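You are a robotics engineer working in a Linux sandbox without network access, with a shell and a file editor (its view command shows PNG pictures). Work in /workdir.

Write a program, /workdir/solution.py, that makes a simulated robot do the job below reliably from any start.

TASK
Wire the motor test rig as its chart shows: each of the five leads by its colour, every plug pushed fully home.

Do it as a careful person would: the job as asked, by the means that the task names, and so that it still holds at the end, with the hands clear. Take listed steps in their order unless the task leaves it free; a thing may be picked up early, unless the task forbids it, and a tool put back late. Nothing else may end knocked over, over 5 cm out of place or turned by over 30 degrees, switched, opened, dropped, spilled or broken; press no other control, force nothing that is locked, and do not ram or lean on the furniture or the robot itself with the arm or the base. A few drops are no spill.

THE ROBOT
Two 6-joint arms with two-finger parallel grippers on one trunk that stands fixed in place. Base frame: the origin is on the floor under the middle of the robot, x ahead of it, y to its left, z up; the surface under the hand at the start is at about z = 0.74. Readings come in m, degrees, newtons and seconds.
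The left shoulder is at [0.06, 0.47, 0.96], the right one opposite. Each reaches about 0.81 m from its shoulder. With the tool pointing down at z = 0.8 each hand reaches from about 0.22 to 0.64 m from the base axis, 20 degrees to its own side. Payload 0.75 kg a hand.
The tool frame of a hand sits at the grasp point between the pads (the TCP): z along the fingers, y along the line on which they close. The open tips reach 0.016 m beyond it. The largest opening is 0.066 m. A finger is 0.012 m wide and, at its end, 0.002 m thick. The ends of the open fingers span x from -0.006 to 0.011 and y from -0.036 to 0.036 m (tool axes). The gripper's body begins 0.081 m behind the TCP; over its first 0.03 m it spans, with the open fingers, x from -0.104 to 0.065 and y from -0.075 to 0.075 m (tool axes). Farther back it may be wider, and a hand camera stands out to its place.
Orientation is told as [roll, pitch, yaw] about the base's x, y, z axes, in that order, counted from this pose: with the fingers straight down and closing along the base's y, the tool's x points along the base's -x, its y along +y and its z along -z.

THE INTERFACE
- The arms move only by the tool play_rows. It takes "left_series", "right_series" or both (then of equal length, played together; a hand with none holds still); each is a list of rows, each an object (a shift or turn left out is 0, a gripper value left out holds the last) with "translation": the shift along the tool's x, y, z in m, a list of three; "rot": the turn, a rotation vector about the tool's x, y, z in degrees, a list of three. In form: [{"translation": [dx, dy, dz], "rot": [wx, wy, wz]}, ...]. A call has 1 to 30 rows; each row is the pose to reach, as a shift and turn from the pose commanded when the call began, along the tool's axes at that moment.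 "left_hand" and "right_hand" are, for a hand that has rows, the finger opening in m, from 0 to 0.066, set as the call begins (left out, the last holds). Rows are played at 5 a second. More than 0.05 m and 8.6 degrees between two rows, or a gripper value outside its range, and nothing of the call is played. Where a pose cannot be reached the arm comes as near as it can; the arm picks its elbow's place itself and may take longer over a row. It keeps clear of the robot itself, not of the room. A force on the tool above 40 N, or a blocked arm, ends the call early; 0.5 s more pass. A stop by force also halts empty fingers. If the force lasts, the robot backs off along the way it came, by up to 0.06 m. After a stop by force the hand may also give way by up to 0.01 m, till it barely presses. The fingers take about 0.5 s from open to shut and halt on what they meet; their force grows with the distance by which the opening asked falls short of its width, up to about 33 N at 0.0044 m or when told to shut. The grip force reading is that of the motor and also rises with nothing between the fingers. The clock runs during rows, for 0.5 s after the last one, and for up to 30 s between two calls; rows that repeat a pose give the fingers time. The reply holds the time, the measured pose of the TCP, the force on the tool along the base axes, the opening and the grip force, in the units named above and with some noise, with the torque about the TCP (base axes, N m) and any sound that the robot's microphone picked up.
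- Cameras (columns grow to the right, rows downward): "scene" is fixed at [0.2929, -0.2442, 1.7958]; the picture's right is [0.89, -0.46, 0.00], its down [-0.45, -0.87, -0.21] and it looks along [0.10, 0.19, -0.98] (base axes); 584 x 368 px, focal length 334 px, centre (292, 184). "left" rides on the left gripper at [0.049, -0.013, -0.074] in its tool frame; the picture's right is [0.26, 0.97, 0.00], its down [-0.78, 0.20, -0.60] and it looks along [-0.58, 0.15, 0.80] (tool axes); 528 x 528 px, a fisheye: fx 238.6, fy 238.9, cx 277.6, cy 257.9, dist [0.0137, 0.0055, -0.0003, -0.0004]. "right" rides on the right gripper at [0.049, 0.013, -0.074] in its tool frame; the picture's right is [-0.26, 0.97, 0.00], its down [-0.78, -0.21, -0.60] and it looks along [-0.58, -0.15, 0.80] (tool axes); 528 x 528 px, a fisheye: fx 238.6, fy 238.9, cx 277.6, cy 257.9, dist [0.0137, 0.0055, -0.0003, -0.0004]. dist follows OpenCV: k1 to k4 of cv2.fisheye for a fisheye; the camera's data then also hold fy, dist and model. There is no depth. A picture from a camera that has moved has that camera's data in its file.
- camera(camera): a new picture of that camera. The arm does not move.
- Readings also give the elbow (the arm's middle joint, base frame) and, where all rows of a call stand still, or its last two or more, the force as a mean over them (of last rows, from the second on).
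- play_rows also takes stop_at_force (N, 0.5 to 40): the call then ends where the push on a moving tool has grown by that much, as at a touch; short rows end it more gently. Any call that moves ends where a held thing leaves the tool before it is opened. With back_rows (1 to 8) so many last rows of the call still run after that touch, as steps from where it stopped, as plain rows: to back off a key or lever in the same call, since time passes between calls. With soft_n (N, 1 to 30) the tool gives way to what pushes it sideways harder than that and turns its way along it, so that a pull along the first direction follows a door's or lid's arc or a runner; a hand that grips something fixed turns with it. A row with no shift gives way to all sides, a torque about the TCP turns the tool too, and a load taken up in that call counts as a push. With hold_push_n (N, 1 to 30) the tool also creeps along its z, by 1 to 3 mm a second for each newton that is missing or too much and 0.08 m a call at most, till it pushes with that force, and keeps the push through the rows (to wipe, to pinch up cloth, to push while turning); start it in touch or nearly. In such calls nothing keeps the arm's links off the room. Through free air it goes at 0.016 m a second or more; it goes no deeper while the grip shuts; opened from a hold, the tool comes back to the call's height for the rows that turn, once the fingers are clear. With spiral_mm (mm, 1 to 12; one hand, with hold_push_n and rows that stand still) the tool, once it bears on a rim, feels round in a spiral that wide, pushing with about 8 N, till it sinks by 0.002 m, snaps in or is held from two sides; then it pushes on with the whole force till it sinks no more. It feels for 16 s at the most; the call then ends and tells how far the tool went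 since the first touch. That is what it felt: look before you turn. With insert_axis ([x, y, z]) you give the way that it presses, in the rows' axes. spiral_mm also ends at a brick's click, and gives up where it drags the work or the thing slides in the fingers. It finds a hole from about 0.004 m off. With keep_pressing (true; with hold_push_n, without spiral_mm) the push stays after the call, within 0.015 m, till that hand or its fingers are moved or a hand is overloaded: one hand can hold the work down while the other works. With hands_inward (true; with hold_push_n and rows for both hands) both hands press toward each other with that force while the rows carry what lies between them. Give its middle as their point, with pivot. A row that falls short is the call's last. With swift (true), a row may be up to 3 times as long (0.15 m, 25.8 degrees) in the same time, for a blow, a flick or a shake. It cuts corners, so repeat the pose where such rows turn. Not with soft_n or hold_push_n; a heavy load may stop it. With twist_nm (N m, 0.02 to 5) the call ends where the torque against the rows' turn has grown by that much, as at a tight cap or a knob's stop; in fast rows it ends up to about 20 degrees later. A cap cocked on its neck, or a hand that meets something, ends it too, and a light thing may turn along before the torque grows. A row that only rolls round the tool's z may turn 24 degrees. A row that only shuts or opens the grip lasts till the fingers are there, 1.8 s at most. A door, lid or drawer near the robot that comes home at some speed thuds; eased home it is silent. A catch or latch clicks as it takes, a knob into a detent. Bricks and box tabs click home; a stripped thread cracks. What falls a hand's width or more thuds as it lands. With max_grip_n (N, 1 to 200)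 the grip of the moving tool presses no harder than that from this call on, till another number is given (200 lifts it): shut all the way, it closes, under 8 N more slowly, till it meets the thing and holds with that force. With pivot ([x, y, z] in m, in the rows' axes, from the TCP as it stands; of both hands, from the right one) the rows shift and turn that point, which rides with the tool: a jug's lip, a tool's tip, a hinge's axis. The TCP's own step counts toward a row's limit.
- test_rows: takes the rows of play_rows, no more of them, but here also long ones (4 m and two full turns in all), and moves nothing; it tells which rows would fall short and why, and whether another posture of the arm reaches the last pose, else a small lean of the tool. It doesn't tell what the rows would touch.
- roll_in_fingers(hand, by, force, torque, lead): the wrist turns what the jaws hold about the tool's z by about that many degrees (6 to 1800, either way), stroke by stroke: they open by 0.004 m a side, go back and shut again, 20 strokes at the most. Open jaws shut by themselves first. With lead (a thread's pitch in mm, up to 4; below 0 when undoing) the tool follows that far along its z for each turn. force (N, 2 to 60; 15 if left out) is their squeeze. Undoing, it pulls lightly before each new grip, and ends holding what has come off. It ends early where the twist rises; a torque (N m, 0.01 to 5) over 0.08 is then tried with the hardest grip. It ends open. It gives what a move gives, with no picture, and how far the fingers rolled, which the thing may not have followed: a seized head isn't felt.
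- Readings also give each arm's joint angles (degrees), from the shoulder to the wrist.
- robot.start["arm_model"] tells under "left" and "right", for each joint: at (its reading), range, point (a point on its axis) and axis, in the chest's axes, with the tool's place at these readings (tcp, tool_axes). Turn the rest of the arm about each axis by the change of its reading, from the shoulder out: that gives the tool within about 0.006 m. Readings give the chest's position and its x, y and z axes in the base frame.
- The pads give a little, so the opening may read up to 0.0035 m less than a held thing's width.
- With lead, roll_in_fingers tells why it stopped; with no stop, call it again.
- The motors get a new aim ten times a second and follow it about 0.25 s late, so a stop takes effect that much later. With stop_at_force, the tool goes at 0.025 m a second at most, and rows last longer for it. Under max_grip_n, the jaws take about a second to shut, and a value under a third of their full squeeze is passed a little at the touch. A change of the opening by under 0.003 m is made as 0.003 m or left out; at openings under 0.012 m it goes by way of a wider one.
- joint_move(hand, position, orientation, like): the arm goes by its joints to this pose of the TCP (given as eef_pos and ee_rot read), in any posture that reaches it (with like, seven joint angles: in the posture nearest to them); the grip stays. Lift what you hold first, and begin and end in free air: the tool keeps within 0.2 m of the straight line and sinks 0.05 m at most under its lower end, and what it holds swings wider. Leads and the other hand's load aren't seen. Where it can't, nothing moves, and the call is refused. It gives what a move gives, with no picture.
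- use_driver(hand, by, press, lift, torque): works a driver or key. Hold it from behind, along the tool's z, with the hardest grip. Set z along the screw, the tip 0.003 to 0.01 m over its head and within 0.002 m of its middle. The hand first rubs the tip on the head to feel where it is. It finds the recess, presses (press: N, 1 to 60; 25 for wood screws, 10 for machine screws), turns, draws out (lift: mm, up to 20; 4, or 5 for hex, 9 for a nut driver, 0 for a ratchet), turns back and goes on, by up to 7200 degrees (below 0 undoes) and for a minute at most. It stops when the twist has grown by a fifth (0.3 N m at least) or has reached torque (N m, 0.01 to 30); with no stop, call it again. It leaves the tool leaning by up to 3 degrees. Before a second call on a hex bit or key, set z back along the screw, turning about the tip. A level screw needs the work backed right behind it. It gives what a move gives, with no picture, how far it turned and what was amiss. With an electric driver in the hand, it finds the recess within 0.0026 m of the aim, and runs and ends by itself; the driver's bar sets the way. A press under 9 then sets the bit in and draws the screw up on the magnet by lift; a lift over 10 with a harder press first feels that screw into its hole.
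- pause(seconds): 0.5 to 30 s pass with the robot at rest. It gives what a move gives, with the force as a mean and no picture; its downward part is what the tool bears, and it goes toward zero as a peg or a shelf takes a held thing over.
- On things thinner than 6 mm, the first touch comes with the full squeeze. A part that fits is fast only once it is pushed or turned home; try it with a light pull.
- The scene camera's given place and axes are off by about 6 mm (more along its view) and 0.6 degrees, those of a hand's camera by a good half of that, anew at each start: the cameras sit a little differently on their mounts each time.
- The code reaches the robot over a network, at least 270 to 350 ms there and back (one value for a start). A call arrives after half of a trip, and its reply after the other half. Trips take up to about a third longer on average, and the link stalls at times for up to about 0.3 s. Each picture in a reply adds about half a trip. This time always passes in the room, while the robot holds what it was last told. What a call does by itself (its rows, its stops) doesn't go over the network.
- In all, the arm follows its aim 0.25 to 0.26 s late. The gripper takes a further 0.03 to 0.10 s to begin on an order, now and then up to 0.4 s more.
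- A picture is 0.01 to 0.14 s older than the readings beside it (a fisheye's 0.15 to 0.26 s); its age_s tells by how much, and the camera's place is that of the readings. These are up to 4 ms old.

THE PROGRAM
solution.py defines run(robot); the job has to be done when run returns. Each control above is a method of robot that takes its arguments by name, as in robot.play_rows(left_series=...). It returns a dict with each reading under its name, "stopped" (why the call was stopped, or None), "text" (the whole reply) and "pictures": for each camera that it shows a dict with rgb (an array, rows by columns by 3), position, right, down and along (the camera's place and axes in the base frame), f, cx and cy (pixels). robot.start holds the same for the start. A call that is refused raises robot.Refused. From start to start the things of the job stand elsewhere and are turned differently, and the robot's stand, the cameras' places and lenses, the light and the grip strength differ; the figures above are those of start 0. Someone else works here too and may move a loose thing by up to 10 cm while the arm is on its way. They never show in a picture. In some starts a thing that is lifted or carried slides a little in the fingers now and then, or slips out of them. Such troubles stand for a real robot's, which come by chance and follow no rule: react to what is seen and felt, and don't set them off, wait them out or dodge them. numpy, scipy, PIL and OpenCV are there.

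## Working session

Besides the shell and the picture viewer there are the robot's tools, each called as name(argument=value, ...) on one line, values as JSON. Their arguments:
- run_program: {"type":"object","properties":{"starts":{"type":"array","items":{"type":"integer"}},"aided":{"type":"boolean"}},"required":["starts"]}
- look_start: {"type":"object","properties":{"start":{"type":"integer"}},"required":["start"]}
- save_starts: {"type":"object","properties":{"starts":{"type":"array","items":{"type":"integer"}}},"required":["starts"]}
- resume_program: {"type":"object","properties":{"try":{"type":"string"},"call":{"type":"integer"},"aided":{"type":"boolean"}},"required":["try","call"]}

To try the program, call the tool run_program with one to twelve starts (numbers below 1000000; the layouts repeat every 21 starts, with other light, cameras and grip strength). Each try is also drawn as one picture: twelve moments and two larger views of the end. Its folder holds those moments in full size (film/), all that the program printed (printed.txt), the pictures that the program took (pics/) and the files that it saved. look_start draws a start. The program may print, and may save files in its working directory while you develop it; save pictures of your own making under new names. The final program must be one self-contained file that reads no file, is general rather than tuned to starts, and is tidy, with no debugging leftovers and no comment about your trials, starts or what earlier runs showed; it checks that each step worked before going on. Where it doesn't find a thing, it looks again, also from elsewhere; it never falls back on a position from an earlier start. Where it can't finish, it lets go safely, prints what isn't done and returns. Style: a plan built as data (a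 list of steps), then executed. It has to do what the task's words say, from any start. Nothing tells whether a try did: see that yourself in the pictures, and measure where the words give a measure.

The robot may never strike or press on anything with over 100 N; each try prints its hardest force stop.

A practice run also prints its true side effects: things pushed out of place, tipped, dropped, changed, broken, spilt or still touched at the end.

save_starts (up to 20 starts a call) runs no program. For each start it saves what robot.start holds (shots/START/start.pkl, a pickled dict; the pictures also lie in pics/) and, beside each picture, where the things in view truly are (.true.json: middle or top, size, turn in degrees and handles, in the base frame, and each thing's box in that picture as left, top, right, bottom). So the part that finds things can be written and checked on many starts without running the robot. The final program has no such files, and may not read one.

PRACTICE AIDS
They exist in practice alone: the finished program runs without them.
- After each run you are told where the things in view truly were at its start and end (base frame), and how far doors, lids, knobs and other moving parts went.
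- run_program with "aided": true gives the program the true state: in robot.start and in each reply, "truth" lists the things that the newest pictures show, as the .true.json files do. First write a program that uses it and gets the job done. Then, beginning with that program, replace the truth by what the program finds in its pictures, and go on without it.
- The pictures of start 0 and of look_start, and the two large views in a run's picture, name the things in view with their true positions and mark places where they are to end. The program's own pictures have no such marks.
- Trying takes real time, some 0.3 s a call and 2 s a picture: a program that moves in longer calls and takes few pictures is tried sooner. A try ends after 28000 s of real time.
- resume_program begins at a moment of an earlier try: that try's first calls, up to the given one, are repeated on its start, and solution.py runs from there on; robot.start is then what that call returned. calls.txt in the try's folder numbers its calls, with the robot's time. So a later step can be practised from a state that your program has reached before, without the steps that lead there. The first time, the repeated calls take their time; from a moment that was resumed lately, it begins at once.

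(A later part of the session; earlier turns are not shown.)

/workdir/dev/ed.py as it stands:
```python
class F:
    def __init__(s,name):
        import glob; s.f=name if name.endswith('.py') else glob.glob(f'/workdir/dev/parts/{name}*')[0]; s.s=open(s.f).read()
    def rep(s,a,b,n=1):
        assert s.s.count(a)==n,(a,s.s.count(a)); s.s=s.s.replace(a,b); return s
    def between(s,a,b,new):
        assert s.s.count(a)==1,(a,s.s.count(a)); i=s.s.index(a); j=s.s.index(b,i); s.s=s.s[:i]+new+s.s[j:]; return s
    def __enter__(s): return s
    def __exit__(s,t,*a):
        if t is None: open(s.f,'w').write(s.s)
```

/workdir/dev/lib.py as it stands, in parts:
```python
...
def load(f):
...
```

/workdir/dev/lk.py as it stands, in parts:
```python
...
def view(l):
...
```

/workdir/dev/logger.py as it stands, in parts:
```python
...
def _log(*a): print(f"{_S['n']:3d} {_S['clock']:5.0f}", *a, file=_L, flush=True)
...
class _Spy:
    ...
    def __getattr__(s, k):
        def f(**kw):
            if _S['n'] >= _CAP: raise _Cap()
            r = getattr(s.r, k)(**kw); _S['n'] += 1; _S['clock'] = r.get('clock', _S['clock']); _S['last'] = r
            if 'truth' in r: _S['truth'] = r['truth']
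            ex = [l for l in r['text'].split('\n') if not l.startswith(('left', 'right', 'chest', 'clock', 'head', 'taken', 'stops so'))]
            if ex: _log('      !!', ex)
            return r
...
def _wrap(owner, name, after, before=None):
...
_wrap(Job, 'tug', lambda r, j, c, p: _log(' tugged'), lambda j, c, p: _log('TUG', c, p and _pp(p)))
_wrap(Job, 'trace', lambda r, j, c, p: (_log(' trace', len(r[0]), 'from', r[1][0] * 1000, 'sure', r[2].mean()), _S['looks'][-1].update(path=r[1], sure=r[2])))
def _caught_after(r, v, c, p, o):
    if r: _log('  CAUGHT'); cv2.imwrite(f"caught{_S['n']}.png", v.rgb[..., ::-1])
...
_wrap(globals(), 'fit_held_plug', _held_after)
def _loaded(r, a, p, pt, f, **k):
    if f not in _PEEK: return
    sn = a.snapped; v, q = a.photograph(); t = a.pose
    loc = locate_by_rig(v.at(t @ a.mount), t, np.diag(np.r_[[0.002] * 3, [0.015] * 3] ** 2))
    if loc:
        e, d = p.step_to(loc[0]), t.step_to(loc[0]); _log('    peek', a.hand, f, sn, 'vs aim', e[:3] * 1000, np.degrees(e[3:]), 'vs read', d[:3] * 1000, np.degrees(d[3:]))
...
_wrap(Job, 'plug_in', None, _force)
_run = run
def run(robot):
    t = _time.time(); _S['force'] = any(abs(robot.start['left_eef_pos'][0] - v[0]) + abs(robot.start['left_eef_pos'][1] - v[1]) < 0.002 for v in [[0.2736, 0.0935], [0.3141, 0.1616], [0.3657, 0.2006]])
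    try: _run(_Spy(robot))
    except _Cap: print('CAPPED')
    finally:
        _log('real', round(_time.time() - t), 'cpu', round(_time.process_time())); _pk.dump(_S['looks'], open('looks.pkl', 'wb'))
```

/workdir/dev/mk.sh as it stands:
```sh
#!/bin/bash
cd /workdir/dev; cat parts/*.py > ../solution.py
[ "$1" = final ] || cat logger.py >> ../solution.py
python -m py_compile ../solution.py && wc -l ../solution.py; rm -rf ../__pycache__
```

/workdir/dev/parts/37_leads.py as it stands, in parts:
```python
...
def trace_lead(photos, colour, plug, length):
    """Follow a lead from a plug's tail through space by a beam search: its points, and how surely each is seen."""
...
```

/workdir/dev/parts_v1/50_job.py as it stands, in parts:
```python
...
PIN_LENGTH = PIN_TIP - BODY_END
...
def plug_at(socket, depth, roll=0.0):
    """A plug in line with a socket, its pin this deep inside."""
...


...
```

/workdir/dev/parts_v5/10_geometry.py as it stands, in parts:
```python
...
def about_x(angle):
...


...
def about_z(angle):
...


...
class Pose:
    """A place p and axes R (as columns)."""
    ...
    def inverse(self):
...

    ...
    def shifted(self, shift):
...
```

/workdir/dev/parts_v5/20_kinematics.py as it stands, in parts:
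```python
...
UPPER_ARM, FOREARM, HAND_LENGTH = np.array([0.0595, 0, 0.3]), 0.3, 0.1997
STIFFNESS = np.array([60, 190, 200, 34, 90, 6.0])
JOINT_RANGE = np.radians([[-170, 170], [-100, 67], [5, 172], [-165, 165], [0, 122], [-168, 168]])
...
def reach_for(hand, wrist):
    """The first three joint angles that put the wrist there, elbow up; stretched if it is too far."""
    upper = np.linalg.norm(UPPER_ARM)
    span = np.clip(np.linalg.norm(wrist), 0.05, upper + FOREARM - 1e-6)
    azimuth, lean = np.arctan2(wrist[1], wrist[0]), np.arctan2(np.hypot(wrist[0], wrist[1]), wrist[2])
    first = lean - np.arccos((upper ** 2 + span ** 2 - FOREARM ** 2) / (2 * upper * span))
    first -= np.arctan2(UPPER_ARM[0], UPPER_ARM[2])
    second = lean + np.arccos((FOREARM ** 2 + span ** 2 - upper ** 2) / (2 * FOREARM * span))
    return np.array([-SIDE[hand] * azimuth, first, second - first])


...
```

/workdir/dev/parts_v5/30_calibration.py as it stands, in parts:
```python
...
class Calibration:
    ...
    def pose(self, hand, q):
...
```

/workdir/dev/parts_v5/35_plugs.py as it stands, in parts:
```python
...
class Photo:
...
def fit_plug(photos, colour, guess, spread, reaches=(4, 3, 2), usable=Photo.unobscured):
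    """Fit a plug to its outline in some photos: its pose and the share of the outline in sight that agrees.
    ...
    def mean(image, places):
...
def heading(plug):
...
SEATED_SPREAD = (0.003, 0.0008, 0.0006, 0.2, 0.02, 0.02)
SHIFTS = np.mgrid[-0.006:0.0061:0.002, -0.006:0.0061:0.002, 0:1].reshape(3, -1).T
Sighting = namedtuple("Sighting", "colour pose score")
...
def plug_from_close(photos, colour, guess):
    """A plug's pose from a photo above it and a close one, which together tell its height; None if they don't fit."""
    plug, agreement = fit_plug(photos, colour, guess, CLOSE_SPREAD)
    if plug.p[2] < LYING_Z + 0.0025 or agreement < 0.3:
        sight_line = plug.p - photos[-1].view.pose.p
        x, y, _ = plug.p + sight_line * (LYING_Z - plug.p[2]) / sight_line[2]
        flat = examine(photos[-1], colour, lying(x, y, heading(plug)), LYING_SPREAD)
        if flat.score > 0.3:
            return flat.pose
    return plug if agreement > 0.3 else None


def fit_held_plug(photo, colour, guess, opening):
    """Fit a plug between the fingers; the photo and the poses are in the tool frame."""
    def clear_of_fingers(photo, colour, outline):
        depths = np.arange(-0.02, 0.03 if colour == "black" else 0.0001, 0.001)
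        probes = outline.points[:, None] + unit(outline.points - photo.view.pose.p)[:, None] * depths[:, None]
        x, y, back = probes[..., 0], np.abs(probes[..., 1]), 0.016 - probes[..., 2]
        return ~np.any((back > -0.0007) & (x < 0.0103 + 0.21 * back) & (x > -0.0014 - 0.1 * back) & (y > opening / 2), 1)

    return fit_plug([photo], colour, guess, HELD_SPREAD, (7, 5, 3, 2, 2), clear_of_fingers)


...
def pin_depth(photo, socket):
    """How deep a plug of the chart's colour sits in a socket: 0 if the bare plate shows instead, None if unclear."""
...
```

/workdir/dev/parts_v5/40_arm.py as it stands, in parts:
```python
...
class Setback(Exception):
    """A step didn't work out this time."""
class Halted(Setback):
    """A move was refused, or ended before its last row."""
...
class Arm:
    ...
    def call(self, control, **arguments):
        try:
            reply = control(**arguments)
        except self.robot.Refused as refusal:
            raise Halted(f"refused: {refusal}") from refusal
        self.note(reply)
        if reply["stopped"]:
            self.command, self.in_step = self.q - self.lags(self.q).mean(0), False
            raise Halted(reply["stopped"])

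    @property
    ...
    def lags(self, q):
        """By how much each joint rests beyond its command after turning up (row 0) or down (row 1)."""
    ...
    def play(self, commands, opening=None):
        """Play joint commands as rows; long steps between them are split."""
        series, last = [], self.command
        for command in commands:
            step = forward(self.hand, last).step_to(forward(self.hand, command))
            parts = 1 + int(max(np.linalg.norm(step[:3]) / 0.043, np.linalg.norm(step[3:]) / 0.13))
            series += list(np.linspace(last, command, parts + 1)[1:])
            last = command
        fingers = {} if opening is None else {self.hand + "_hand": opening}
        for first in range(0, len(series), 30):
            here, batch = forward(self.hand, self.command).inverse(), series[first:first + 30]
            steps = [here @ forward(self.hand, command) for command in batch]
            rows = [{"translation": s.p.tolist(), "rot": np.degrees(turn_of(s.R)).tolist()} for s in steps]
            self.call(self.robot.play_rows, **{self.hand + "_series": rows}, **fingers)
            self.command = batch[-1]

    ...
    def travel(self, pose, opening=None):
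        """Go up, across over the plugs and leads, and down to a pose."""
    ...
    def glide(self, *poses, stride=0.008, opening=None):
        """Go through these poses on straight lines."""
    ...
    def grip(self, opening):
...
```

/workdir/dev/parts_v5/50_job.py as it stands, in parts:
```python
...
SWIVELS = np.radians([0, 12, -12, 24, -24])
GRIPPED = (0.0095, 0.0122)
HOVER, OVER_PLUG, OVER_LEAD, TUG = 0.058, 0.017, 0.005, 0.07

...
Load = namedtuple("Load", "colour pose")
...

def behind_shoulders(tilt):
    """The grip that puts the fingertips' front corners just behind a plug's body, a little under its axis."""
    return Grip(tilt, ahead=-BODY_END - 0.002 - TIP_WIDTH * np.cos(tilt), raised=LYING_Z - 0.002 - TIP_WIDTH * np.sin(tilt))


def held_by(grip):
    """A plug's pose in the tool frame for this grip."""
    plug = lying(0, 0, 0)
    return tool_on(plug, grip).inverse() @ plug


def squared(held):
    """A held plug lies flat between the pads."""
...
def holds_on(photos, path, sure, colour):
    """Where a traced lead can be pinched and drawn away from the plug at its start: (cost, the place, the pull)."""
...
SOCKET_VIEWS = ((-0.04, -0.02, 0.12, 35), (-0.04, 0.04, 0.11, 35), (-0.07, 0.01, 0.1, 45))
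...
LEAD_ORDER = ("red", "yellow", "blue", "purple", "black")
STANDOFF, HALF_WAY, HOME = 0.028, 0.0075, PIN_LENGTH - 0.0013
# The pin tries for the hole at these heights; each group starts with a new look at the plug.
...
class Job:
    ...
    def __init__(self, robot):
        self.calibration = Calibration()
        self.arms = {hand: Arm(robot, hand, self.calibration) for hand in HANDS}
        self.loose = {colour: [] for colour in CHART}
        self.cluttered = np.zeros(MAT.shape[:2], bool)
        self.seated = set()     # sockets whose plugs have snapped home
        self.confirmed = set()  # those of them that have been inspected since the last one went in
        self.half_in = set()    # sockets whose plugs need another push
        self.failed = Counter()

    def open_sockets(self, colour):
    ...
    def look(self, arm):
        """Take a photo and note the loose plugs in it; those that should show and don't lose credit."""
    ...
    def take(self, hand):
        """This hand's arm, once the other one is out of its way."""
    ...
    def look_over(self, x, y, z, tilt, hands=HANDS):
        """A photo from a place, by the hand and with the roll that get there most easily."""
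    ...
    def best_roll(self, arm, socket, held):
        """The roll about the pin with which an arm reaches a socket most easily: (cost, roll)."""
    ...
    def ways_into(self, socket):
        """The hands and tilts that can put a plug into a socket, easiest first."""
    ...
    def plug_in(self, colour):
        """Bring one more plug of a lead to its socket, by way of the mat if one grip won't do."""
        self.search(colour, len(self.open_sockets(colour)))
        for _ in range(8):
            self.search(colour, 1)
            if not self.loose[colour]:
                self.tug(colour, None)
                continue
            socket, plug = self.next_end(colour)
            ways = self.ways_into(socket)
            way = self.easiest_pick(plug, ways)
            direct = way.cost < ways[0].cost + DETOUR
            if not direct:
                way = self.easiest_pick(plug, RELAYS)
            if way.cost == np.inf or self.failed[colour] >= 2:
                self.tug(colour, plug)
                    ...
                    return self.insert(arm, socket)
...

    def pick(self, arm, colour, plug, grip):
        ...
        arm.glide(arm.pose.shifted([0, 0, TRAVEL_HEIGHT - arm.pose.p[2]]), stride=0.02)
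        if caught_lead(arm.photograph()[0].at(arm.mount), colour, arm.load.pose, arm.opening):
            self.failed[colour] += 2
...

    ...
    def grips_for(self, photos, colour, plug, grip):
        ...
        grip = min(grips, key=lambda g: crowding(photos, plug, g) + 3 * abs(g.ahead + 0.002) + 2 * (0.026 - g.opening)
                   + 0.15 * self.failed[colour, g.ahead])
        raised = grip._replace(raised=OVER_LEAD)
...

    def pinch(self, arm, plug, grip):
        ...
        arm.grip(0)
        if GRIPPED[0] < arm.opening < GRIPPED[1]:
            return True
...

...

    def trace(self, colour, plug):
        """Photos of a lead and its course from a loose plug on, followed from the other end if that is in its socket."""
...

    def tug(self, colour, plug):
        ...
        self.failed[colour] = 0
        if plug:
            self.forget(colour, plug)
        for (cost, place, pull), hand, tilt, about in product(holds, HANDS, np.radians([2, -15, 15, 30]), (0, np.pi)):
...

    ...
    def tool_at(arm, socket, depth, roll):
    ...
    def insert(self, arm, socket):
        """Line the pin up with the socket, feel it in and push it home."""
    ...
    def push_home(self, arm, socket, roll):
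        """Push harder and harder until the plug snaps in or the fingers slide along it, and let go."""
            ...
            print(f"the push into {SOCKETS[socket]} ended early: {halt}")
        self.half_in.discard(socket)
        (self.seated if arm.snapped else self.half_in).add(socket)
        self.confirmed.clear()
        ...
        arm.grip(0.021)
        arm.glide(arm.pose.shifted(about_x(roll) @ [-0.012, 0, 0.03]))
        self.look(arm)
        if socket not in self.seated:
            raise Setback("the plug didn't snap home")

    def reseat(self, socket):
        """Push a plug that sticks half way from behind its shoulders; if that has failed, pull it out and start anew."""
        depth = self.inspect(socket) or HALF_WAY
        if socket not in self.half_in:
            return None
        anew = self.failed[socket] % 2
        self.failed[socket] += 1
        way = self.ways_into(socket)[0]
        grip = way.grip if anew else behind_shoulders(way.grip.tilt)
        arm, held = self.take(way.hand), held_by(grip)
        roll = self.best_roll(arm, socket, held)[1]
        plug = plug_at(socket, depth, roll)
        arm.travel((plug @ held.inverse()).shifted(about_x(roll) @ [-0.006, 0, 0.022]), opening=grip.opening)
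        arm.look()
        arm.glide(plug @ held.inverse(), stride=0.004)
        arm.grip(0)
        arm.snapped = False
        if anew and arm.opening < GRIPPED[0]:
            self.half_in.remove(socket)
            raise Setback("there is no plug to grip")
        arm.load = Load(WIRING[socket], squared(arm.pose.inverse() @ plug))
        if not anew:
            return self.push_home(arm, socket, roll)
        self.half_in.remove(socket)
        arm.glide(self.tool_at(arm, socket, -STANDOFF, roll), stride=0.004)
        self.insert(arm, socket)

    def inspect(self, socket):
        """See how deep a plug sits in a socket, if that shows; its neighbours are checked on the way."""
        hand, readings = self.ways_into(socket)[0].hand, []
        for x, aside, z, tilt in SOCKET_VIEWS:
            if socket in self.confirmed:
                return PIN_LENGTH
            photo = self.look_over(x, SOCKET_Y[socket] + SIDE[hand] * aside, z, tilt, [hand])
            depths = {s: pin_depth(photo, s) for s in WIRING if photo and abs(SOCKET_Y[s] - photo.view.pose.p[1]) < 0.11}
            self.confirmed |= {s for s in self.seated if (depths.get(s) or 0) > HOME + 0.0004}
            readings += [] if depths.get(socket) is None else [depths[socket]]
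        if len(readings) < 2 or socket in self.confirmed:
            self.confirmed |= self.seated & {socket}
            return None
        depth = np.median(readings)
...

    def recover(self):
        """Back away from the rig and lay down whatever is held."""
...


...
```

```bash
cd /workdir/dev; cat > e61.py <<'EOF'
from ed import F
with F('20') as f:
    f.rep('''STIFFNESS =''','''FULL_STRETCH = 0.597
STIFFNESS =''')
    f.rep('''span = np.clip(np.linalg.norm(wrist), 0.05, upper + FOREARM - 1e-6)''','''span = np.clip(np.linalg.norm(wrist), 0.05, FULL_STRETCH)''')
with F('40') as f:
    f.rep('''        if reply["stopped"]:
            self.command, self.in_step = self.q - self.lags(self.q).mean(0), False
            raise Halted(reply["stopped"])
''','''        if reply["stopped"] or "out of reach" in reply["text"]:
            self.command, self.in_step = self.q - self.lags(self.q).mean(0), False
            raise Halted(reply["stopped"] or "a pose is out of reach")
''')
    f.rep('''        for command in commands:
            step =''','''        for command in np.clip(commands, *(JOINT_RANGE + [-0.03, 0.03]).T):
            step =''')
with F('35') as f:
    f.rep('''SHIFTS = np''','''ON_EDGE = Pose([0, 0, 0], about_x(np.pi / 4))  # a twisted lead may hold its plug like this
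GRIPPED, GRIPPED_ON_EDGE = (0.0095, 0.0122), 0.017
SHIFTS = np''')
    f.rep('''    plug, agreement = fit_plug(photos, colour, guess, CLOSE_SPREAD)
    if plug.p[2]''','''    plug, agreement = fit_plug(photos, colour, guess, CLOSE_SPREAD)
    rolled, rival = fit_plug(photos, colour, Pose(guess.p, about_z(heading(guess))) @ ON_EDGE, CLOSE_SPREAD)
    if rival > max(agreement + 0.05, 0.6):
        return rolled
    if plug.p[2]''')
    f.rep('''    return fit_plug([photo], colour, guess, HELD_SPREAD, (7, 5, 3, 2, 2), clear_of_fingers)
''','''    roll = ON_EDGE if opening > GRIPPED[1] + 0.001 else Pose([0, 0, 0], np.eye(3))
    plug, agreement = fit_plug([photo], colour, guess @ roll, HELD_SPREAD, (7, 5, 3, 2, 2), clear_of_fingers)
    return plug @ roll.inverse(), agreement
''')
with F('50') as f:
    f.rep('''GRIPPED = (0.0095, 0.0122)
''','')
    f.between('def behind_shoulders','def held_by','')
    f.rep('''        self.failed = Counter()
''','''        self.failed_picks = Counter()  # by colour, since the last good one
        self.failed_grips = Counter()  # by colour and place along the plug
        self.reseats = Counter()       # by socket
''')
    f.rep('self.failed[colour]','self.failed_picks[colour]',5)
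    f.rep('self.failed[colour, ','self.failed_grips[colour, ',2)
    f.rep('colour, arm.load.pose, arm.opening):','colour, arm.load.pose):')
    f.rep('''        if GRIPPED[0] < arm.opening < GRIPPED[1]:''','''        if GRIPPED[0] < arm.opening < (GRIPPED_ON_EDGE if abs(plug.R[2, 1]) > 0.4 else GRIPPED[1]):''')
    f.between('    def trace(self','        if plug:\n            self.forget','''    def holds(self, colour, plug):
        """Where a lead can be got hold of, as followed from its end in the rig or else from the loose plug."""
        fixed = [plug_at(s, PIN_LENGTH) for s in SOCKETS_OF[colour] if s not in self.open_sockets(colour)]
        known = [end.p[1] for end in fixed + [plug] if end]
        if not known:
            raise Setback("no plug of this lead is in sight")
        margin = 0.08 if plug else 0.2
        places = zip((-0.11, -0.19) * 3, np.linspace(max(known) + margin, min(known) - margin, 6))
        photos, found = list(filter(None, [self.look_over(x, y, 0.13, 10) for x, y in places])), []
        if fixed:
            path, sure = trace_lead(photos, colour, fixed[0], LEAD_LENGTH)
            found += holds_on(photos, path[::-1], sure[::-1], colour)
        if plug and not found:
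            found += holds_on(photos, *trace_lead(photos, colour, plug, LEAD_LENGTH / 2), colour)
        return found

    def tug(self, colour, plug):
        """Draw a plug that is hidden or can't be gripped where it lies into the open by its lead."""
        self.failed_picks[colour] = 0
        holds, options = self.holds(colour, plug), []
''')
    f.between('    def reseat(self','    def recover','''    def reseat(self, socket):
        """Take hold of a plug that isn't home and push it on; if it sticks far out, pull it out and start anew."""
        depth = self.measure(socket) or HALF_WAY
        if socket not in self.half_in:
            return
        anew = depth < NEARLY_HOME or self.reseats[socket] % 2
        self.reseats[socket] += 1
        way = self.ways_into(socket)[0]
        arm, held = self.take(way.hand), held_by(way.grip)
        roll = self.best_roll(arm, socket, held)[1]
        plug = plug_at(socket, depth, roll)
        arm.travel((plug @ held.inverse()).shifted(about_x(roll) @ [-0.006, 0, 0.022]), opening=way.grip.opening)
        arm.look()
        arm.glide(plug @ held.inverse(), stride=0.004)
        arm.grip(0)
        self.half_in.remove(socket)
        if arm.opening < GRIPPED[0]:
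            raise Setback("there is no plug to grip")
        arm.load, arm.snapped = Load(WIRING[socket], squared(arm.pose.inverse() @ plug)), False
        if anew:
            arm.glide(self.tool_at(arm, socket, -STANDOFF, roll), stride=0.004)
            self.insert(arm, socket)
        else:
            self.push_home(arm, socket, roll)

    def inspect(self, socket):
        if socket not in self.confirmed:
            self.measure(socket)

    def measure(self, socket):
        """How deep a plug sits in a socket, None if that doesn't show; its neighbours are checked on the way."""
        hand, readings = self.ways_into(socket)[0].hand, []
        for x, aside, z, tilt in SOCKET_VIEWS:
            photo = self.look_over(x, SOCKET_Y[socket] + SIDE[hand] * aside, z, tilt, [hand])
            depths = {s: pin_depth(photo, s) for s in WIRING if photo and abs(SOCKET_Y[s] - photo.view.pose.p[1]) < 0.11}
            self.confirmed |= {s for s in self.seated if (depths.get(s) or 0) > HOME + 0.0004}
            if socket in self.confirmed:
                return depths[socket]
            readings += [] if depths.get(socket) is None else [depths[socket]]
        if len(readings) < 2:
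            self.confirmed |= self.seated & {socket}
            return None
        depth = np.median(readings)
        for sockets, member in ((self.seated, depth > HOME), (self.confirmed, depth > HOME), (self.half_in, 0 < depth <= HOME)):
            (sockets.add if member else sockets.discard)(socket)
        return depth

''')
    f.rep('STANDOFF, HALF_WAY, HOME = 0.028, 0.0075, PIN_LENGTH - 0.0013','STANDOFF, HALF_WAY, NEARLY_HOME, HOME = 0.028, 0.0075, 0.0105, PIN_LENGTH - 0.0013')
    f.rep('''        self.half_in.discard(socket)
        (self.seated if''','''        (self.seated if''')
    f.rep('''        if socket not in self.seated:
            raise Setback("the plug didn't snap home")
''','')
with F('logger.py') as f:
    f.rep("if not l.startswith(('left', 'right', 'chest', 'clock', 'head', 'taken', 'stops so'))]","if 'reach' in l or not l.startswith(('left', 'right', 'chest', 'clock', 'head', 'taken', 'stops so'))]")
    f.between("def _loaded(","_run = run","")
    f.between("_wrap(Job, 'trace'","def _caught_after","""_wrap(globals(), 'trace_lead', lambda r, *a: (_log(' trace', r[0][0] * 1000, 'to', r[0][-1] * 1000, 'sure', r[1].mean()), _S['looks'][-1].update(path=r[0], sure=r[1])))
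_wrap(Job, 'measure', lambda r, j, s: _log(' measured', s, r and round(r * 1000, 1)))
""")
    f.rep("def _caught_after(r, v, c, p, o)","def _caught_after(r, v, c, p)")
    f.between("; _S['force'] = any","\n    try:","")
EOF
python e61.py; ./mk.sh; grep -n "def wire" -A10 parts/50_job.py
```

```text
1779 ../solution.py
317:    def wire(self, colour):
318-        """Bring both plugs of a lead home."""
319-        while not self.seated.issuperset(SOCKETS_OF[colour]):
320-            stuck = self.half_in.intersection(SOCKETS_OF[colour])
321-            if stuck:
322-                self.reseat(min(stuck))
323-            else:
324-                self.plug_in(colour)
325-
326-    def plug_in(self, colour):
327-        """Bring one more plug of a lead to its socket, by way of the mat if one grip won't do."""
```

```bash
cd /workdir/dev; cat > e62.py <<'EOF'
from ed import F
with F('50') as f:
    f.rep('''        arm.glide(arm.pose.shifted(about_x(roll) @ [-0.012, 0, 0.03]))
        self.look(arm)
''','''        arm.glide(arm.pose.shifted(about_x(roll) @ [-0.012, 0, 0.03]))
        self.look(arm)
        if socket not in self.seated:
            raise Setback("no snap was heard, so the plug needs a closer look")
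''')
EOF
python e62.py; ./mk.sh; cat t40.py; timeout 500 python t40.py 012_start15 300 330 blue 10 2 3 5 7 9 11 2>&1 | tail -20
```

```text
1781 ../solution.py
from lk import *
run,a,b=sys.argv[1],int(sys.argv[2]),int(sys.argv[3]); colour=sys.argv[4]; seated=set(map(int,sys.argv[5:]))
A=looks(run); L=[l for l in A if a<=l['n']<=b]; P=[photo(l) for l in L]; print([l['n'] for l in L])
class R: pass
r=R(); r.start=pickle.load(open(f"/workdir/shots/{run.split('start')[1]}/start.pkl",'rb')); r.start.setdefault('text','')
j=Job(r); j.calibration.values[:4]=L[-1]['rig']-Calibration.RIG_GUESS; j.seated=seated
it=iter(P*5)
Arm.travel=lambda s,p,opening=None: print('travel',s.hand,p.p*1000,opening)
Arm.glide=lambda s,*p,**k: print('glide',[x.p*1000 for x in p])
Arm.grip=lambda s,o: print('grip',o)
Arm.look=lambda s: next(it)
Job.park=lambda s,h: None
t=time.time(); j.tug(colour,None); print(time.time()-t)
print(j.inspect(min(seated)), j.seated, j.half_in, j.confirmed)
[302, 304, 306, 308, 310, 312, 314, 316, 318, 320, 322, 324, 327, 329]
travel left [-110.  -11.  130.] 0.066
travel right [-190.  -91.  130.] 0.066
travel right [-110. -171.  130.] 0.066
travel right [-190. -251.  130.] 0.066
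travel right [-110. -331.  130.] 0.066
travel right [-190. -411.  130.] 0.066
travel right [-246.2784 -188.9509   83.6647] 0.018
glide [array([-246.2784, -188.9509,   37.6647]), array([-246.2784, -188.9509,   25.6647])]
grip 0
glide [array([-245.0738, -195.8465,   29.6647]), array([-234.2326, -257.9067,   29.6647])]
grip 0.018
glide [array([-271.6761, -118.9811,  377.3204])]
travel right [-120.     -257.9067  120.    ] 0.066
5.685021638870239
travel left [-40. 187. 120.] 0.066
travel left [-40. 247. 110.] 0.066
travel left [-70. 217. 100.] 0.066
None {2, 3, 5, 7, 9, 10, 11} set() {9, 2, 7}
```

run_program(starts=[24,33,36,37,38,41,26,27,28,29,30,31], aided=true)

```text
start 24: the program ran to its end; ended at 657 s after 321 calls; force stops 0; side effects: none; picture: runs/015_start24/film.png
truly, at the start (base frame, m): red test lead middle [0.307, 0.1, 0.743]; red test plug middle [0.378, 0.206, 0.746], turned 125.0 degrees; red test plug middle [0.432, 0.137, 0.747], turned 124.0 degrees; yellow test lead middle [0.339, -0.145, 0.742]; yellow test plug middle [0.456, -0.089, 0.746], turned 96.0 degrees; yellow test plug middle [0.465, -0.176, 0.746], turned 95.0 degrees; black test lead middle [0.278, 0.306, 0.742]; black test plug middle [0.398, 0.355, 0.746], turned 92.0 degrees; black test plug middle [0.401, 0.267, 0.746], turned 92.0 degrees; blue test lead middle [0.354, -0.208, 0.745]; blue test plug middle [0.474, -0.25, 0.746], turned 53.0 degrees; blue test plug middle [0.424, -0.319, 0.746], turned 50.0 degrees; purple test lead middle [0.32, 0.076, 0.745]; purple test plug middle [0.449, 0.084, 0.746], turned 77.0 degrees; purple test plug middle [0.426, 0.0, 0.746], turned 71.0 degrees
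truly, at the end (base frame, m): red test lead middle [0.415, 0.175, 0.762]; red test plug middle [0.529, 0.229, 0.788], turned 90.0 degrees; red test plug middle [0.529, 0.162, 0.788], turned 90.0 degrees; yellow test lead middle [0.45, -0.034, 0.775]; yellow test plug middle [0.529, 0.074, 0.788], turned 91.0 degrees; yellow test plug middle [0.529, -0.035, 0.788], turned 90.0 degrees; black test lead middle [0.429, 0.142, 0.765]; black test plug middle [0.529, 0.277, 0.788], turned 90.0 degrees; black test plug middle [0.529, 0.009, 0.788], turned 90.0 degrees; blue test lead middle [0.411, -0.132, 0.762]; blue test plug middle [0.529, -0.079, 0.788], turned 90.0 degrees; blue test plug middle [0.529, -0.189, 0.788], turned 90.0 degrees; purple test lead middle [0.413, -0.163, 0.767]; purple test plug middle [0.529, -0.123, 0.788], turned 90.0 degrees; purple test plug middle [0.529, -0.235, 0.788], turned 90.0 degrees
All ten plugs are home.

start 33: the program ran to its end; ended at 620 s after 318 calls; force stops 1, the hardest at 40 N; side effects: none; picture: runs/015_start33/film.png
truly, at the start (base frame, m): red test lead middle [0.273, 0.032, 0.744]; red test plug middle [0.395, 0.05, 0.746], turned 77.0 degrees; red test plug middle [0.388, -0.041, 0.746], turned 70.0 degrees; yellow test lead middle [0.267, -0.08, 0.742]; yellow test plug middle [0.39, -0.12, 0.746], turned 52.0 degrees; yellow test plug middle [0.336, -0.19, 0.746], turned 52.0 degrees; black test lead middle [0.305, 0.238, 0.742]; black test plug middle [0.43, 0.271, 0.746], turned 85.0 degrees; black test plug middle [0.423, 0.184, 0.746], turned 85.0 degrees; blue test lead middle [0.295, -0.368, 0.742]; blue test plug middle [0.365, -0.259, 0.746], turned 127.0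 degrees; blue test plug middle [0.418, -0.329, 0.746], turned 127.0 degrees; purple test lead middle [0.306, 0.042, 0.742]; purple test plug middle [0.422, 0.099, 0.746], turned 91.0 degrees; purple test plug middle [0.431, 0.007, 0.746], turned 95.0 degrees
truly, at the end (base frame, m): red test lead middle [0.361, 0.132, 0.761]; red test plug middle [0.479, 0.179, 0.788], turned 91.0 degrees; red test plug middle [0.479, 0.112, 0.788], turned 90.0 degrees; yellow test lead middle [0.404, -0.012, 0.771]; yellow test plug middle [0.479, 0.023, 0.788], turned 93.0 degrees; yellow test plug middle [0.478, -0.085, 0.787], turned 90.0 degrees; black test lead middle [0.377, 0.091, 0.771]; black test plug middle [0.479, 0.227, 0.788], turned 90.0 degrees; black test plug middle [0.479, -0.041, 0.789], turned 91.0 degrees; blue test lead middle [0.361, -0.179, 0.763]; blue test plug middle [0.479, -0.129, 0.788], turned 90.0 degrees; blue test plug middle [0.479, -0.239, 0.788], turned 90.0 degrees; purple test lead middle [0.438, -0.142, 0.788]; purple test plug middle [0.478, -0.172, 0.788], turned 88.0 degrees; purple test plug middle [0.479, -0.284, 0.788], turned 88.0 degrees
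wire red: stopped in row 18 (left hand): the force on the tool passed its limit at 40 N (the readings are from after the stop); the commanded pose is now the measured one
All ten plugs are home.

start 36: the program ran to its end; ended at 689 s after 356 calls; force stops 0; side effects: none; picture: runs/015_start36/film.png
truly, at the start (base frame, m): red test lead middle [0.339, 0.179, 0.742]; red test plug middle [0.467, 0.2, 0.746], turned 79.0 degrees; red test plug middle [0.451, 0.113, 0.746], turned 79.0 degrees; yellow test lead middle [0.356, -0.195, 0.742]; yellow test plug middle [0.484, -0.183, 0.746], turned 77.0 degrees; yellow test plug middle [0.464, -0.269, 0.746], turned 76.0 degrees; black test lead middle [0.274, 0.315, 0.742]; black test plug middle [0.4, 0.345, 0.746], turned 84.0 degrees; black test plug middle [0.39, 0.258, 0.746], turned 84.0 degrees; blue test lead middle [0.335, -0.294, 0.743]; blue test plug middle [0.437, -0.204, 0.746], turned 110.0 degrees; blue test plug middle [0.465, -0.312, 0.746], turned 103.0 degrees; purple test lead middle [0.295, -0.003, 0.742]; purple test plug middle [0.421, -0.036, 0.746], turned 55.0 degrees; purple test plug middle [0.371, -0.108, 0.746], turned 55.0 degrees
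truly, at the end (base frame, m): red test lead middle [0.411, 0.203, 0.763]; red test plug middle [0.529, 0.229, 0.788], turned 90.0 degrees; red test plug middle [0.529, 0.162, 0.788], turned 90.0 degrees; yellow test lead middle [0.428, -0.028, 0.771]; yellow test plug middle [0.529, 0.074, 0.788], turned 90.0 degrees; yellow test plug middle [0.529, -0.035, 0.788], turned 90.0 degrees; black test lead middle [0.426, 0.144, 0.771]; black test plug middle [0.529, 0.277, 0.788], turned 90.0 degrees; black test plug middle [0.529, 0.009, 0.788], turned 89.0 degrees; blue test lead middle [0.412, -0.147, 0.763]; blue test plug middle [0.528, -0.079, 0.788], turned 90.0 degrees; blue test plug middle [0.529, -0.189, 0.788], turned 90.0 degrees; purple test lead middle [0.412, -0.163, 0.766]; purple test plug middle [0.529, -0.123, 0.788], turned 90.0 degrees
All ten plugs are home.

start 37: the program ran to its end; ended at 598 s after 310 calls; force stops 0; side effects: none; picture: runs/015_start37/film.png
truly, at the start (base frame, m): red test lead middle [0.299, 0.242, 0.743]; red test plug middle [0.424, 0.274, 0.746], turned 85.0 degrees; red test plug middle [0.417, 0.187, 0.746], turned 85.0 degrees; yellow test lead middle [0.291, -0.037, 0.743]; yellow test plug middle [0.424, -0.015, 0.746], turned 84.0 degrees; yellow test plug middle [0.4, -0.093, 0.746], turned 83.0 degrees; black test lead middle [0.302, 0.321, 0.743]; black test plug middle [0.389, 0.417, 0.746], turned 118.0 degrees; black test plug middle [0.43, 0.338, 0.746], turned 116.0 degrees; blue test lead middle [0.334, -0.145, 0.742]; blue test plug middle [0.463, -0.161, 0.746], turned 63.0 degrees; blue test plug middle [0.423, -0.239, 0.746], turned 63.0 degrees; purple test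 lead middle [0.351, 0.052, 0.742]; purple test plug middle [0.467, 0.112, 0.746], turned 97.0 degrees; purple test plug middle [0.478, 0.024, 0.746], turned 97.0 degrees
truly, at the end (base frame, m): red test lead middle [0.41, 0.244, 0.764]; red test plug middle [0.529, 0.279, 0.788], turned 90.0 degrees; red test plug middle [0.529, 0.212, 0.788], turned 90.0 degrees; yellow test lead middle [0.439, 0.008, 0.77]; yellow test plug middle [0.529, 0.124, 0.788], turned 91.0 degrees; yellow test plug middle [0.529, 0.015, 0.788], turned 90.0 degrees; black test lead middle [0.427, 0.194, 0.768]; black test plug middle [0.529, 0.327, 0.788], turned 90.0 degrees; black test plug middle [0.529, 0.059, 0.788], turned 90.0 degrees; blue test lead middle [0.411, -0.082, 0.761]; blue test plug middle [0.529, -0.029, 0.788], turned 90.0 degrees; blue test plug middle [0.529, -0.139, 0.788], turned 90.0 degrees; purple test lead middle [0.432, -0.075, 0.771]; purple test plug middle [0.528, -0.073, 0.788], turned 90.0 degrees; purple test plug middle [0.529, -0.185, 0.788], turned 89.0 degrees
All ten plugs are home.

start 38: the program ran to its end; ended at 627 s after 335 calls; force stops 0; side effects: none; picture: runs/015_start38/film.png
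truly, at the start (base frame, m): red test lead middle [0.369, 0.295, 0.743]; red test plug middle [0.493, 0.26, 0.746], turned 56.0 degrees; red test plug middle [0.442, 0.188, 0.746], turned 55.0 degrees; yellow test lead middle [0.306, -0.019, 0.743]; yellow test plug middle [0.436, -0.023, 0.746], turned 72.0 degrees; yellow test plug middle [0.406, -0.101, 0.746], turned 69.0 degrees; black test lead middle [0.341, 0.401, 0.743]; black test plug middle [0.475, 0.408, 0.746], turned 76.0 degrees; black test plug middle [0.445, 0.352, 0.747], turned 92.0 degrees; blue test lead middle [0.327, -0.268, 0.742]; blue test plug middle [0.451, -0.231, 0.746], turned 87.0 degrees; blue test plug middle [0.447, -0.318, 0.746], turned 87.0 degrees; purple test lead middle [0.287, 0.074, 0.743]; purple test plug middle [0.412, 0.124, 0.746], turned 100.0 degrees; purple test plug middle [0.405, 0.038, 0.746], turned 94.0 degrees
truly, at the end (base frame, m): red test lead middle [0.41, 0.244, 0.764]; red test plug middle [0.529, 0.279, 0.788], turned 90.0 degrees; red test plug middle [0.529, 0.212, 0.788], turned 90.0 degrees; yellow test lead middle [0.432, 0.019, 0.771]; yellow test plug middle [0.529, 0.124, 0.788], turned 90.0 degrees; yellow test plug middle [0.529, 0.015, 0.788], turned 90.0 degrees; black test lead middle [0.427, 0.193, 0.769]; black test plug middle [0.529, 0.327, 0.788], turned 90.0 degrees; black test plug middle [0.529, 0.059, 0.788], turned 90.0 degrees; blue test lead middle [0.411, -0.078, 0.763]; blue test plug middle [0.529, -0.029, 0.788], turned 90.0 degrees; blue test plug middle [0.529, -0.139, 0.788], turned 90.0 degrees; purple test lead middle [0.411, -0.118, 0.766]; purple test plug middle [0.529, -0.073, 0.788], turned 90.0 degrees
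All ten plugs are home.

start 41: the program ran to its end; ended at 578 s after 298 calls; force stops 0; side effects: none; picture: runs/015_start41/film.png
truly, at the start (base frame, m): red test lead middle [0.352, 0.075, 0.742]; red test plug middle [0.478, 0.105, 0.746], turned 83.0 degrees; red test plug middle [0.467, 0.017, 0.746], turned 83.0 degrees; yellow test lead middle [0.343, -0.093, 0.744]; yellow test plug middle [0.484, -0.08, 0.746], turned 80.0 degrees; yellow test plug middle [0.436, -0.165, 0.746], turned 81.0 degrees; black test lead middle [0.294, 0.183, 0.742]; black test plug middle [0.394, 0.265, 0.746], turned 110.0 degrees; black test plug middle [0.424, 0.182, 0.746], turned 110.0 degrees; blue test lead middle [0.261, -0.367, 0.742]; blue test plug middle [0.373, -0.303, 0.746], turned 100.0 degrees; blue test plug middle [0.389, -0.389, 0.746], turned 100.0 degrees; purple test lead middle [0.33, -0.081, 0.742]; purple test plug middle [0.453, -0.039, 0.746], turned 89.0 degrees; purple test plug middle [0.452, -0.127, 0.746], turned 88.0 degrees
truly, at the end (base frame, m): red test lead middle [0.41, 0.095, 0.763]; red test plug middle [0.528, 0.129, 0.788], turned 90.0 degrees; red test plug middle [0.529, 0.062, 0.788], turned 90.0 degrees; yellow test lead middle [0.442, -0.143, 0.772]; yellow test plug middle [0.529, -0.026, 0.788], turned 91.0 degrees; yellow test plug middle [0.529, -0.135, 0.788], turned 90.0 degrees; black test lead middle [0.427, 0.043, 0.77]; black test plug middle [0.529, 0.177, 0.788], turned 90.0 degrees; black test plug middle [0.529, -0.091, 0.788], turned 90.0 degrees; blue test lead middle [0.411, -0.231, 0.761]; blue test plug middle [0.529, -0.179, 0.788], turned 90.0 degrees; blue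 test plug middle [0.529, -0.289, 0.788], turned 90.0 degrees; purple test lead middle [0.432, -0.226, 0.771]; purple test plug middle [0.528, -0.223, 0.788], turned 90.0 degrees; purple test plug middle [0.529, -0.335, 0.788], turned 89.0 degrees
All ten plugs are home.

start 26: the program ran to its end; ended at 658 s after 341 calls; force stops 0; side effects: none; picture: runs/015_start26/film.png
truly, at the start (base frame, m): red test lead middle [0.313, 0.021, 0.743]; red test plug middle [0.438, 0.052, 0.746], turned 84.0 degrees; red test plug middle [0.429, -0.036, 0.746], turned 84.0 degrees; yellow test lead middle [0.362, -0.19, 0.742]; yellow test plug middle [0.48, -0.135, 0.746], turned 95.0 degrees; yellow test plug middle [0.488, -0.222, 0.746], turned 95.0 degrees; black test lead middle [0.279, 0.232, 0.742]; black test plug middle [0.405, 0.2, 0.746], turned 56.0 degrees; black test plug middle [0.356, 0.127, 0.746], turned 56.0 degrees; blue test lead middle [0.366, -0.391, 0.742]; blue test plug middle [0.434, -0.281, 0.746], turned 128.0 degrees; blue test plug middle [0.488, -0.35, 0.746], turned 128.0 degrees; purple test lead middle [0.321, -0.068, 0.742]; purple test plug middle [0.431, 0.004, 0.746], turned 101.0 degrees; purple test plug middle [0.449, -0.082, 0.746], turned 101.0 degrees
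truly, at the end (base frame, m): red test lead middle [0.409, 0.14, 0.764]; red test plug middle [0.529, 0.179, 0.788], turned 90.0 degrees; red test plug middle [0.529, 0.112, 0.788], turned 90.0 degrees; yellow test lead middle [0.448, -0.097, 0.774]; yellow test plug middle [0.529, 0.023, 0.788], turned 91.0 degrees; yellow test plug middle [0.529, -0.085, 0.788], turned 90.0 degrees; black test lead middle [0.427, 0.094, 0.77]; black test plug middle [0.529, 0.227, 0.788], turned 90.0 degrees; black test plug middle [0.529, -0.041, 0.788], turned 90.0 degrees; blue test lead middle [0.411, -0.182, 0.761]; blue test plug middle [0.528, -0.129, 0.788], turned 90.0 degrees; blue test plug middle [0.529, -0.239, 0.788], turned 90.0 degrees; purple test lead middle [0.431, -0.178, 0.771]; purple test plug middle [0.529, -0.173, 0.788], turned 90.0 degrees; purple test plug middle [0.529, -0.285, 0.788], turned 89.0 degrees
wire yellow: the pin doesn't find the hole
All ten plugs are home.

start 27: the program ran to its end; ended at 601 s after 309 calls; force stops 0; side effects: none; picture: runs/015_start27/film.png
truly, at the start (base frame, m): red test lead middle [0.309, 0.108, 0.742]; red test plug middle [0.415, 0.182, 0.746], turned 105.0 degrees; red test plug middle [0.438, 0.096, 0.746], turned 105.0 degrees; yellow test lead middle [0.274, -0.121, 0.742]; yellow test plug middle [0.388, -0.06, 0.746], turned 98.0 degrees; yellow test plug middle [0.401, -0.147, 0.746], turned 98.0 degrees; black test lead middle [0.342, 0.299, 0.742]; black test plug middle [0.46, 0.351, 0.746], turned 94.0 degrees; black test plug middle [0.467, 0.264, 0.746], turned 94.0 degrees; blue test lead middle [0.288, -0.233, 0.742]; blue test plug middle [0.409, -0.189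, 0.746], turned 90.0 degrees; blue test plug middle [0.409, -0.277, 0.746], turned 90.0 degrees; purple test lead middle [0.337, -0.072, 0.743]; purple test plug middle [0.444, 0.002, 0.746], turned 104.0 degrees; purple test plug middle [0.465, -0.083, 0.746], turned 104.0 degrees
truly, at the end (base frame, m): red test lead middle [0.41, 0.192, 0.764]; red test plug middle [0.529, 0.229, 0.788], turned 90.0 degrees; red test plug middle [0.529, 0.162, 0.788], turned 90.0 degrees; yellow test lead middle [0.43, -0.027, 0.767]; yellow test plug middle [0.529, 0.074, 0.788], turned 90.0 degrees; yellow test plug middle [0.529, -0.035, 0.788], turned 90.0 degrees; black test lead middle [0.428, 0.142, 0.764]; black test plug middle [0.528, 0.277, 0.788], turned 90.0 degrees; black test plug middle [0.529, 0.009, 0.788], turned 90.0 degrees; blue test lead middle [0.412, -0.149, 0.762]; blue test plug middle [0.529, -0.079, 0.788], turned 90.0 degrees; blue test plug middle [0.529, -0.189, 0.788], turned 90.0 degrees; purple test lead middle [0.434, -0.139, 0.769]; purple test plug middle [0.528, -0.123, 0.788], turned 62.0 degrees; purple test plug middle [0.529, -0.235, 0.788], turned -91.0 degrees
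All ten plugs are home.

start 28: the program ran to its end; ended at 845 s after 441 calls; force stops 0; side effects: none; picture: runs/015_start28/film.png
truly, at the start (base frame, m): red test lead middle [0.262, 0.085, 0.742]; red test plug middle [0.382, 0.132, 0.746], turned 91.0 degrees; red test plug middle [0.384, 0.044, 0.746], turned 91.0 degrees; yellow test lead middle [0.354, -0.162, 0.742]; yellow test plug middle [0.478, -0.123, 0.746], turned 88.0 degrees; yellow test plug middle [0.474, -0.211, 0.746], turned 88.0 degrees; black test lead middle [0.348, 0.197, 0.742]; black test plug middle [0.469, 0.213, 0.746], turned 85.0 degrees; black test plug middle [0.462, 0.126, 0.746], turned 85.0 degrees; blue test lead middle [0.359, -0.294, 0.742]; blue test plug middle [0.489, -0.283, 0.746], turned 75.0 degrees; blue test plug middle [0.465, -0.368, 0.746], turned 75.0 degrees; purple test lead middle [0.31, -0.109, 0.744]; purple test plug middle [0.438, -0.086, 0.746], turned 80.0 degrees; purple test plug middle [0.422, -0.173, 0.746], turned 80.0 degrees
truly, at the end (base frame, m): red test lead middle [0.41, 0.141, 0.764]; red test plug middle [0.529, 0.179, 0.788], turned 90.0 degrees; red test plug middle [0.529, 0.112, 0.788], turned 90.0 degrees; yellow test lead middle [0.453, -0.099, 0.777]; yellow test plug middle [0.529, 0.024, 0.788], turned 91.0 degrees; yellow test plug middle [0.529, -0.085, 0.788], turned 90.0 degrees; black test lead middle [0.427, 0.099, 0.77]; black test plug middle [0.529, 0.227, 0.788], turned 90.0 degrees; black test plug middle [0.529, -0.041, 0.788], turned 90.0 degrees; blue test lead middle [0.413, -0.183, 0.76]; blue test plug middle [0.529, -0.129, 0.788], turned 90.0 degrees; blue test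 plug middle [0.529, -0.239, 0.788], turned 90.0 degrees; purple test lead middle [0.466, -0.185, 0.782]; purple test plug middle [0.529, -0.173, 0.788], turned -79.0 degrees; purple test plug middle [0.529, -0.285, 0.788], turned 90.0 degrees
wire purple: the plug has slipped in the fingers
wire purple: no snap was heard, so the plug needs a closer look
All ten plugs are home.

start 29: the program ran to its end; ended at 634 s after 320 calls; force stops 0; side effects: none; picture: runs/015_start29/film.png
truly, at the start (base frame, m): red test lead middle [0.357, 0.098, 0.743]; red test plug middle [0.486, 0.106, 0.746], turned 73.0 degrees; red test plug middle [0.459, 0.02, 0.746], turned 77.0 degrees; yellow test lead middle [0.334, -0.096, 0.745]; yellow test plug middle [0.471, -0.095, 0.746], turned 73.0 degrees; yellow test plug middle [0.428, -0.176, 0.746], turned 74.0 degrees; black test lead middle [0.304, 0.215, 0.742]; black test plug middle [0.433, 0.227, 0.746], turned 76.0 degrees; black test plug middle [0.411, 0.142, 0.746], turned 76.0 degrees; blue test lead middle [0.275, -0.164, 0.742]; blue test plug middle [0.401, -0.127, 0.746], turned 84.0 degrees; blue test plug middle [0.392, -0.215, 0.746], turned 84.0 degrees; purple test lead middle [0.343, 0.004, 0.742]; purple test plug middle [0.457, 0.062, 0.746], turned 92.0 degrees; purple test plug middle [0.47, -0.026, 0.746], turned 96.0 degrees
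truly, at the end (base frame, m): red test lead middle [0.41, 0.194, 0.763]; red test plug middle [0.529, 0.229, 0.788], turned 90.0 degrees; red test plug middle [0.529, 0.162, 0.788], turned 90.0 degrees; yellow test lead middle [0.417, -0.001, 0.756]; yellow test plug middle [0.529, 0.074, 0.788], turned 90.0 degrees; yellow test plug middle [0.529, -0.035, 0.788], turned 90.0 degrees; black test lead middle [0.428, 0.144, 0.765]; black test plug middle [0.529, 0.277, 0.788], turned 90.0 degrees; black test plug middle [0.529, 0.009, 0.788], turned 90.0 degrees; blue test lead middle [0.411, -0.136, 0.764]; blue test plug middle [0.529, -0.079, 0.788], turned 90.0 degrees; blue test plug middle [0.529, -0.189, 0.788], turned 90.0 degrees; purple test lead middle [0.411, -0.175, 0.765]; purple test plug middle [0.529, -0.123, 0.788], turned 90.0 degrees
All ten plugs are home.

start 30: the program ran to its end; ended at 567 s after 301 calls; force stops 0; side effects: none; picture: runs/015_start30/film.png
truly, at the start (base frame, m): red test lead middle [0.32, 0.116, 0.742]; red test plug middle [0.427, 0.19, 0.746], turned 105.0 degrees; red test plug middle [0.449, 0.104, 0.746], turned 105.0 degrees; yellow test lead middle [0.294, -0.159, 0.742]; yellow test plug middle [0.413, -0.104, 0.746], turned 94.0 degrees; yellow test plug middle [0.416, -0.192, 0.746], turned 91.0 degrees; black test lead middle [0.342, 0.302, 0.742]; black test plug middle [0.454, 0.367, 0.746], turned 100.0 degrees; black test plug middle [0.469, 0.28, 0.746], turned 100.0 degrees; blue test lead middle [0.373, -0.312, 0.742]; blue test plug middle [0.492, -0.262, 0.746], turned 93.0 degrees; blue test plug middle [0.497, -0.349, 0.746], turned 93.0 degrees; purple test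 lead middle [0.301, -0.08, 0.744]; purple test plug middle [0.431, -0.061, 0.746], turned 77.0 degrees; purple test plug middle [0.41, -0.148, 0.746], turned 80.0 degrees
truly, at the end (base frame, m): red test lead middle [0.411, 0.19, 0.763]; red test plug middle [0.529, 0.229, 0.788], turned 90.0 degrees; red test plug middle [0.529, 0.162, 0.788], turned 90.0 degrees; yellow test lead middle [0.448, -0.042, 0.774]; yellow test plug middle [0.529, 0.074, 0.788], turned 91.0 degrees; yellow test plug middle [0.529, -0.035, 0.788], turned 91.0 degrees; black test lead middle [0.426, 0.143, 0.77]; black test plug middle [0.528, 0.277, 0.788], turned 90.0 degrees; black test plug middle [0.529, 0.009, 0.788], turned 90.0 degrees; blue test lead middle [0.419, -0.164, 0.767]; blue test plug middle [0.529, -0.079, 0.788], turned 90.0 degrees; blue test plug middle [0.529, -0.189, 0.788], turned 90.0 degrees; purple test lead middle [0.434, -0.141, 0.77]; purple test plug middle [0.529, -0.123, 0.788], turned -90.0 degrees; purple test plug middle [0.529, -0.235, 0.788], turned -90.0 degrees
All ten plugs are home.

start 31: the program ran to its end; ended at 1068 s after 560 calls; force stops 0; side effects: rig black lead b is still touched; picture: runs/015_start31/film.png
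truly, at the start (base frame, m): red test lead middle [0.333, -0.043, 0.742]; red test plug middle [0.451, 0.011, 0.746], turned 94.0 degrees; red test plug middle [0.458, -0.077, 0.746], turned 94.0 degrees; yellow test lead middle [0.343, -0.198, 0.743]; yellow test plug middle [0.464, -0.176, 0.746], turned 78.0 degrees; yellow test plug middle [0.462, -0.262, 0.746], turned 81.0 degrees; black test lead middle [0.352, 0.16, 0.742]; black test plug middle [0.473, 0.207, 0.746], turned 91.0 degrees; black test plug middle [0.475, 0.119, 0.746], turned 91.0 degrees; blue test lead middle [0.296, -0.378, 0.742]; blue test plug middle [0.415, -0.327, 0.746], turned 93.0 degrees; blue test plug middle [0.42, -0.415, 0.746], turned 93.0 degrees; purple test lead middle [0.309, -0.196, 0.745]; purple test plug middle [0.41, -0.122, 0.746], turned 106.0 degrees; purple test plug middle [0.442, -0.204, 0.746], turned 101.0 degrees
truly, at the end (base frame, m): red test lead middle [0.411, 0.092, 0.763]; red test plug middle [0.529, 0.129, 0.788], turned 90.0 degrees; red test plug middle [0.529, 0.062, 0.788], turned 90.0 degrees; yellow test lead middle [0.432, -0.13, 0.772]; yellow test plug middle [0.529, -0.026, 0.788], turned 90.0 degrees; yellow test plug middle [0.529, -0.135, 0.788], turned 90.0 degrees; black test lead middle [0.409, 0.049, 0.765]; black test plug middle [0.529, 0.177, 0.788], turned 90.0 degrees; black test plug middle [0.487, -0.094, 0.785], turned 91.0 degrees; blue test lead middle [0.45, -0.268, 0.777]; blue test plug middle [0.528, -0.179, 0.788], turned 90.0 degrees; blue test plug middle [0.528, -0.289, 0.788], turned 90.0 degrees; purple test lead middle [0.437, -0.234, 0.77]; purple test plug middle [0.527, -0.223, 0.788], turned -90.0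 degrees; purple test plug middle [0.529, -0.335, 0.788], turned -90.0 degrees
wire purple: the pin doesn't find the hole
wire purple: the plug has slipped in the fingers
wire purple: the plug has slipped in the fingers
CAPPED
```

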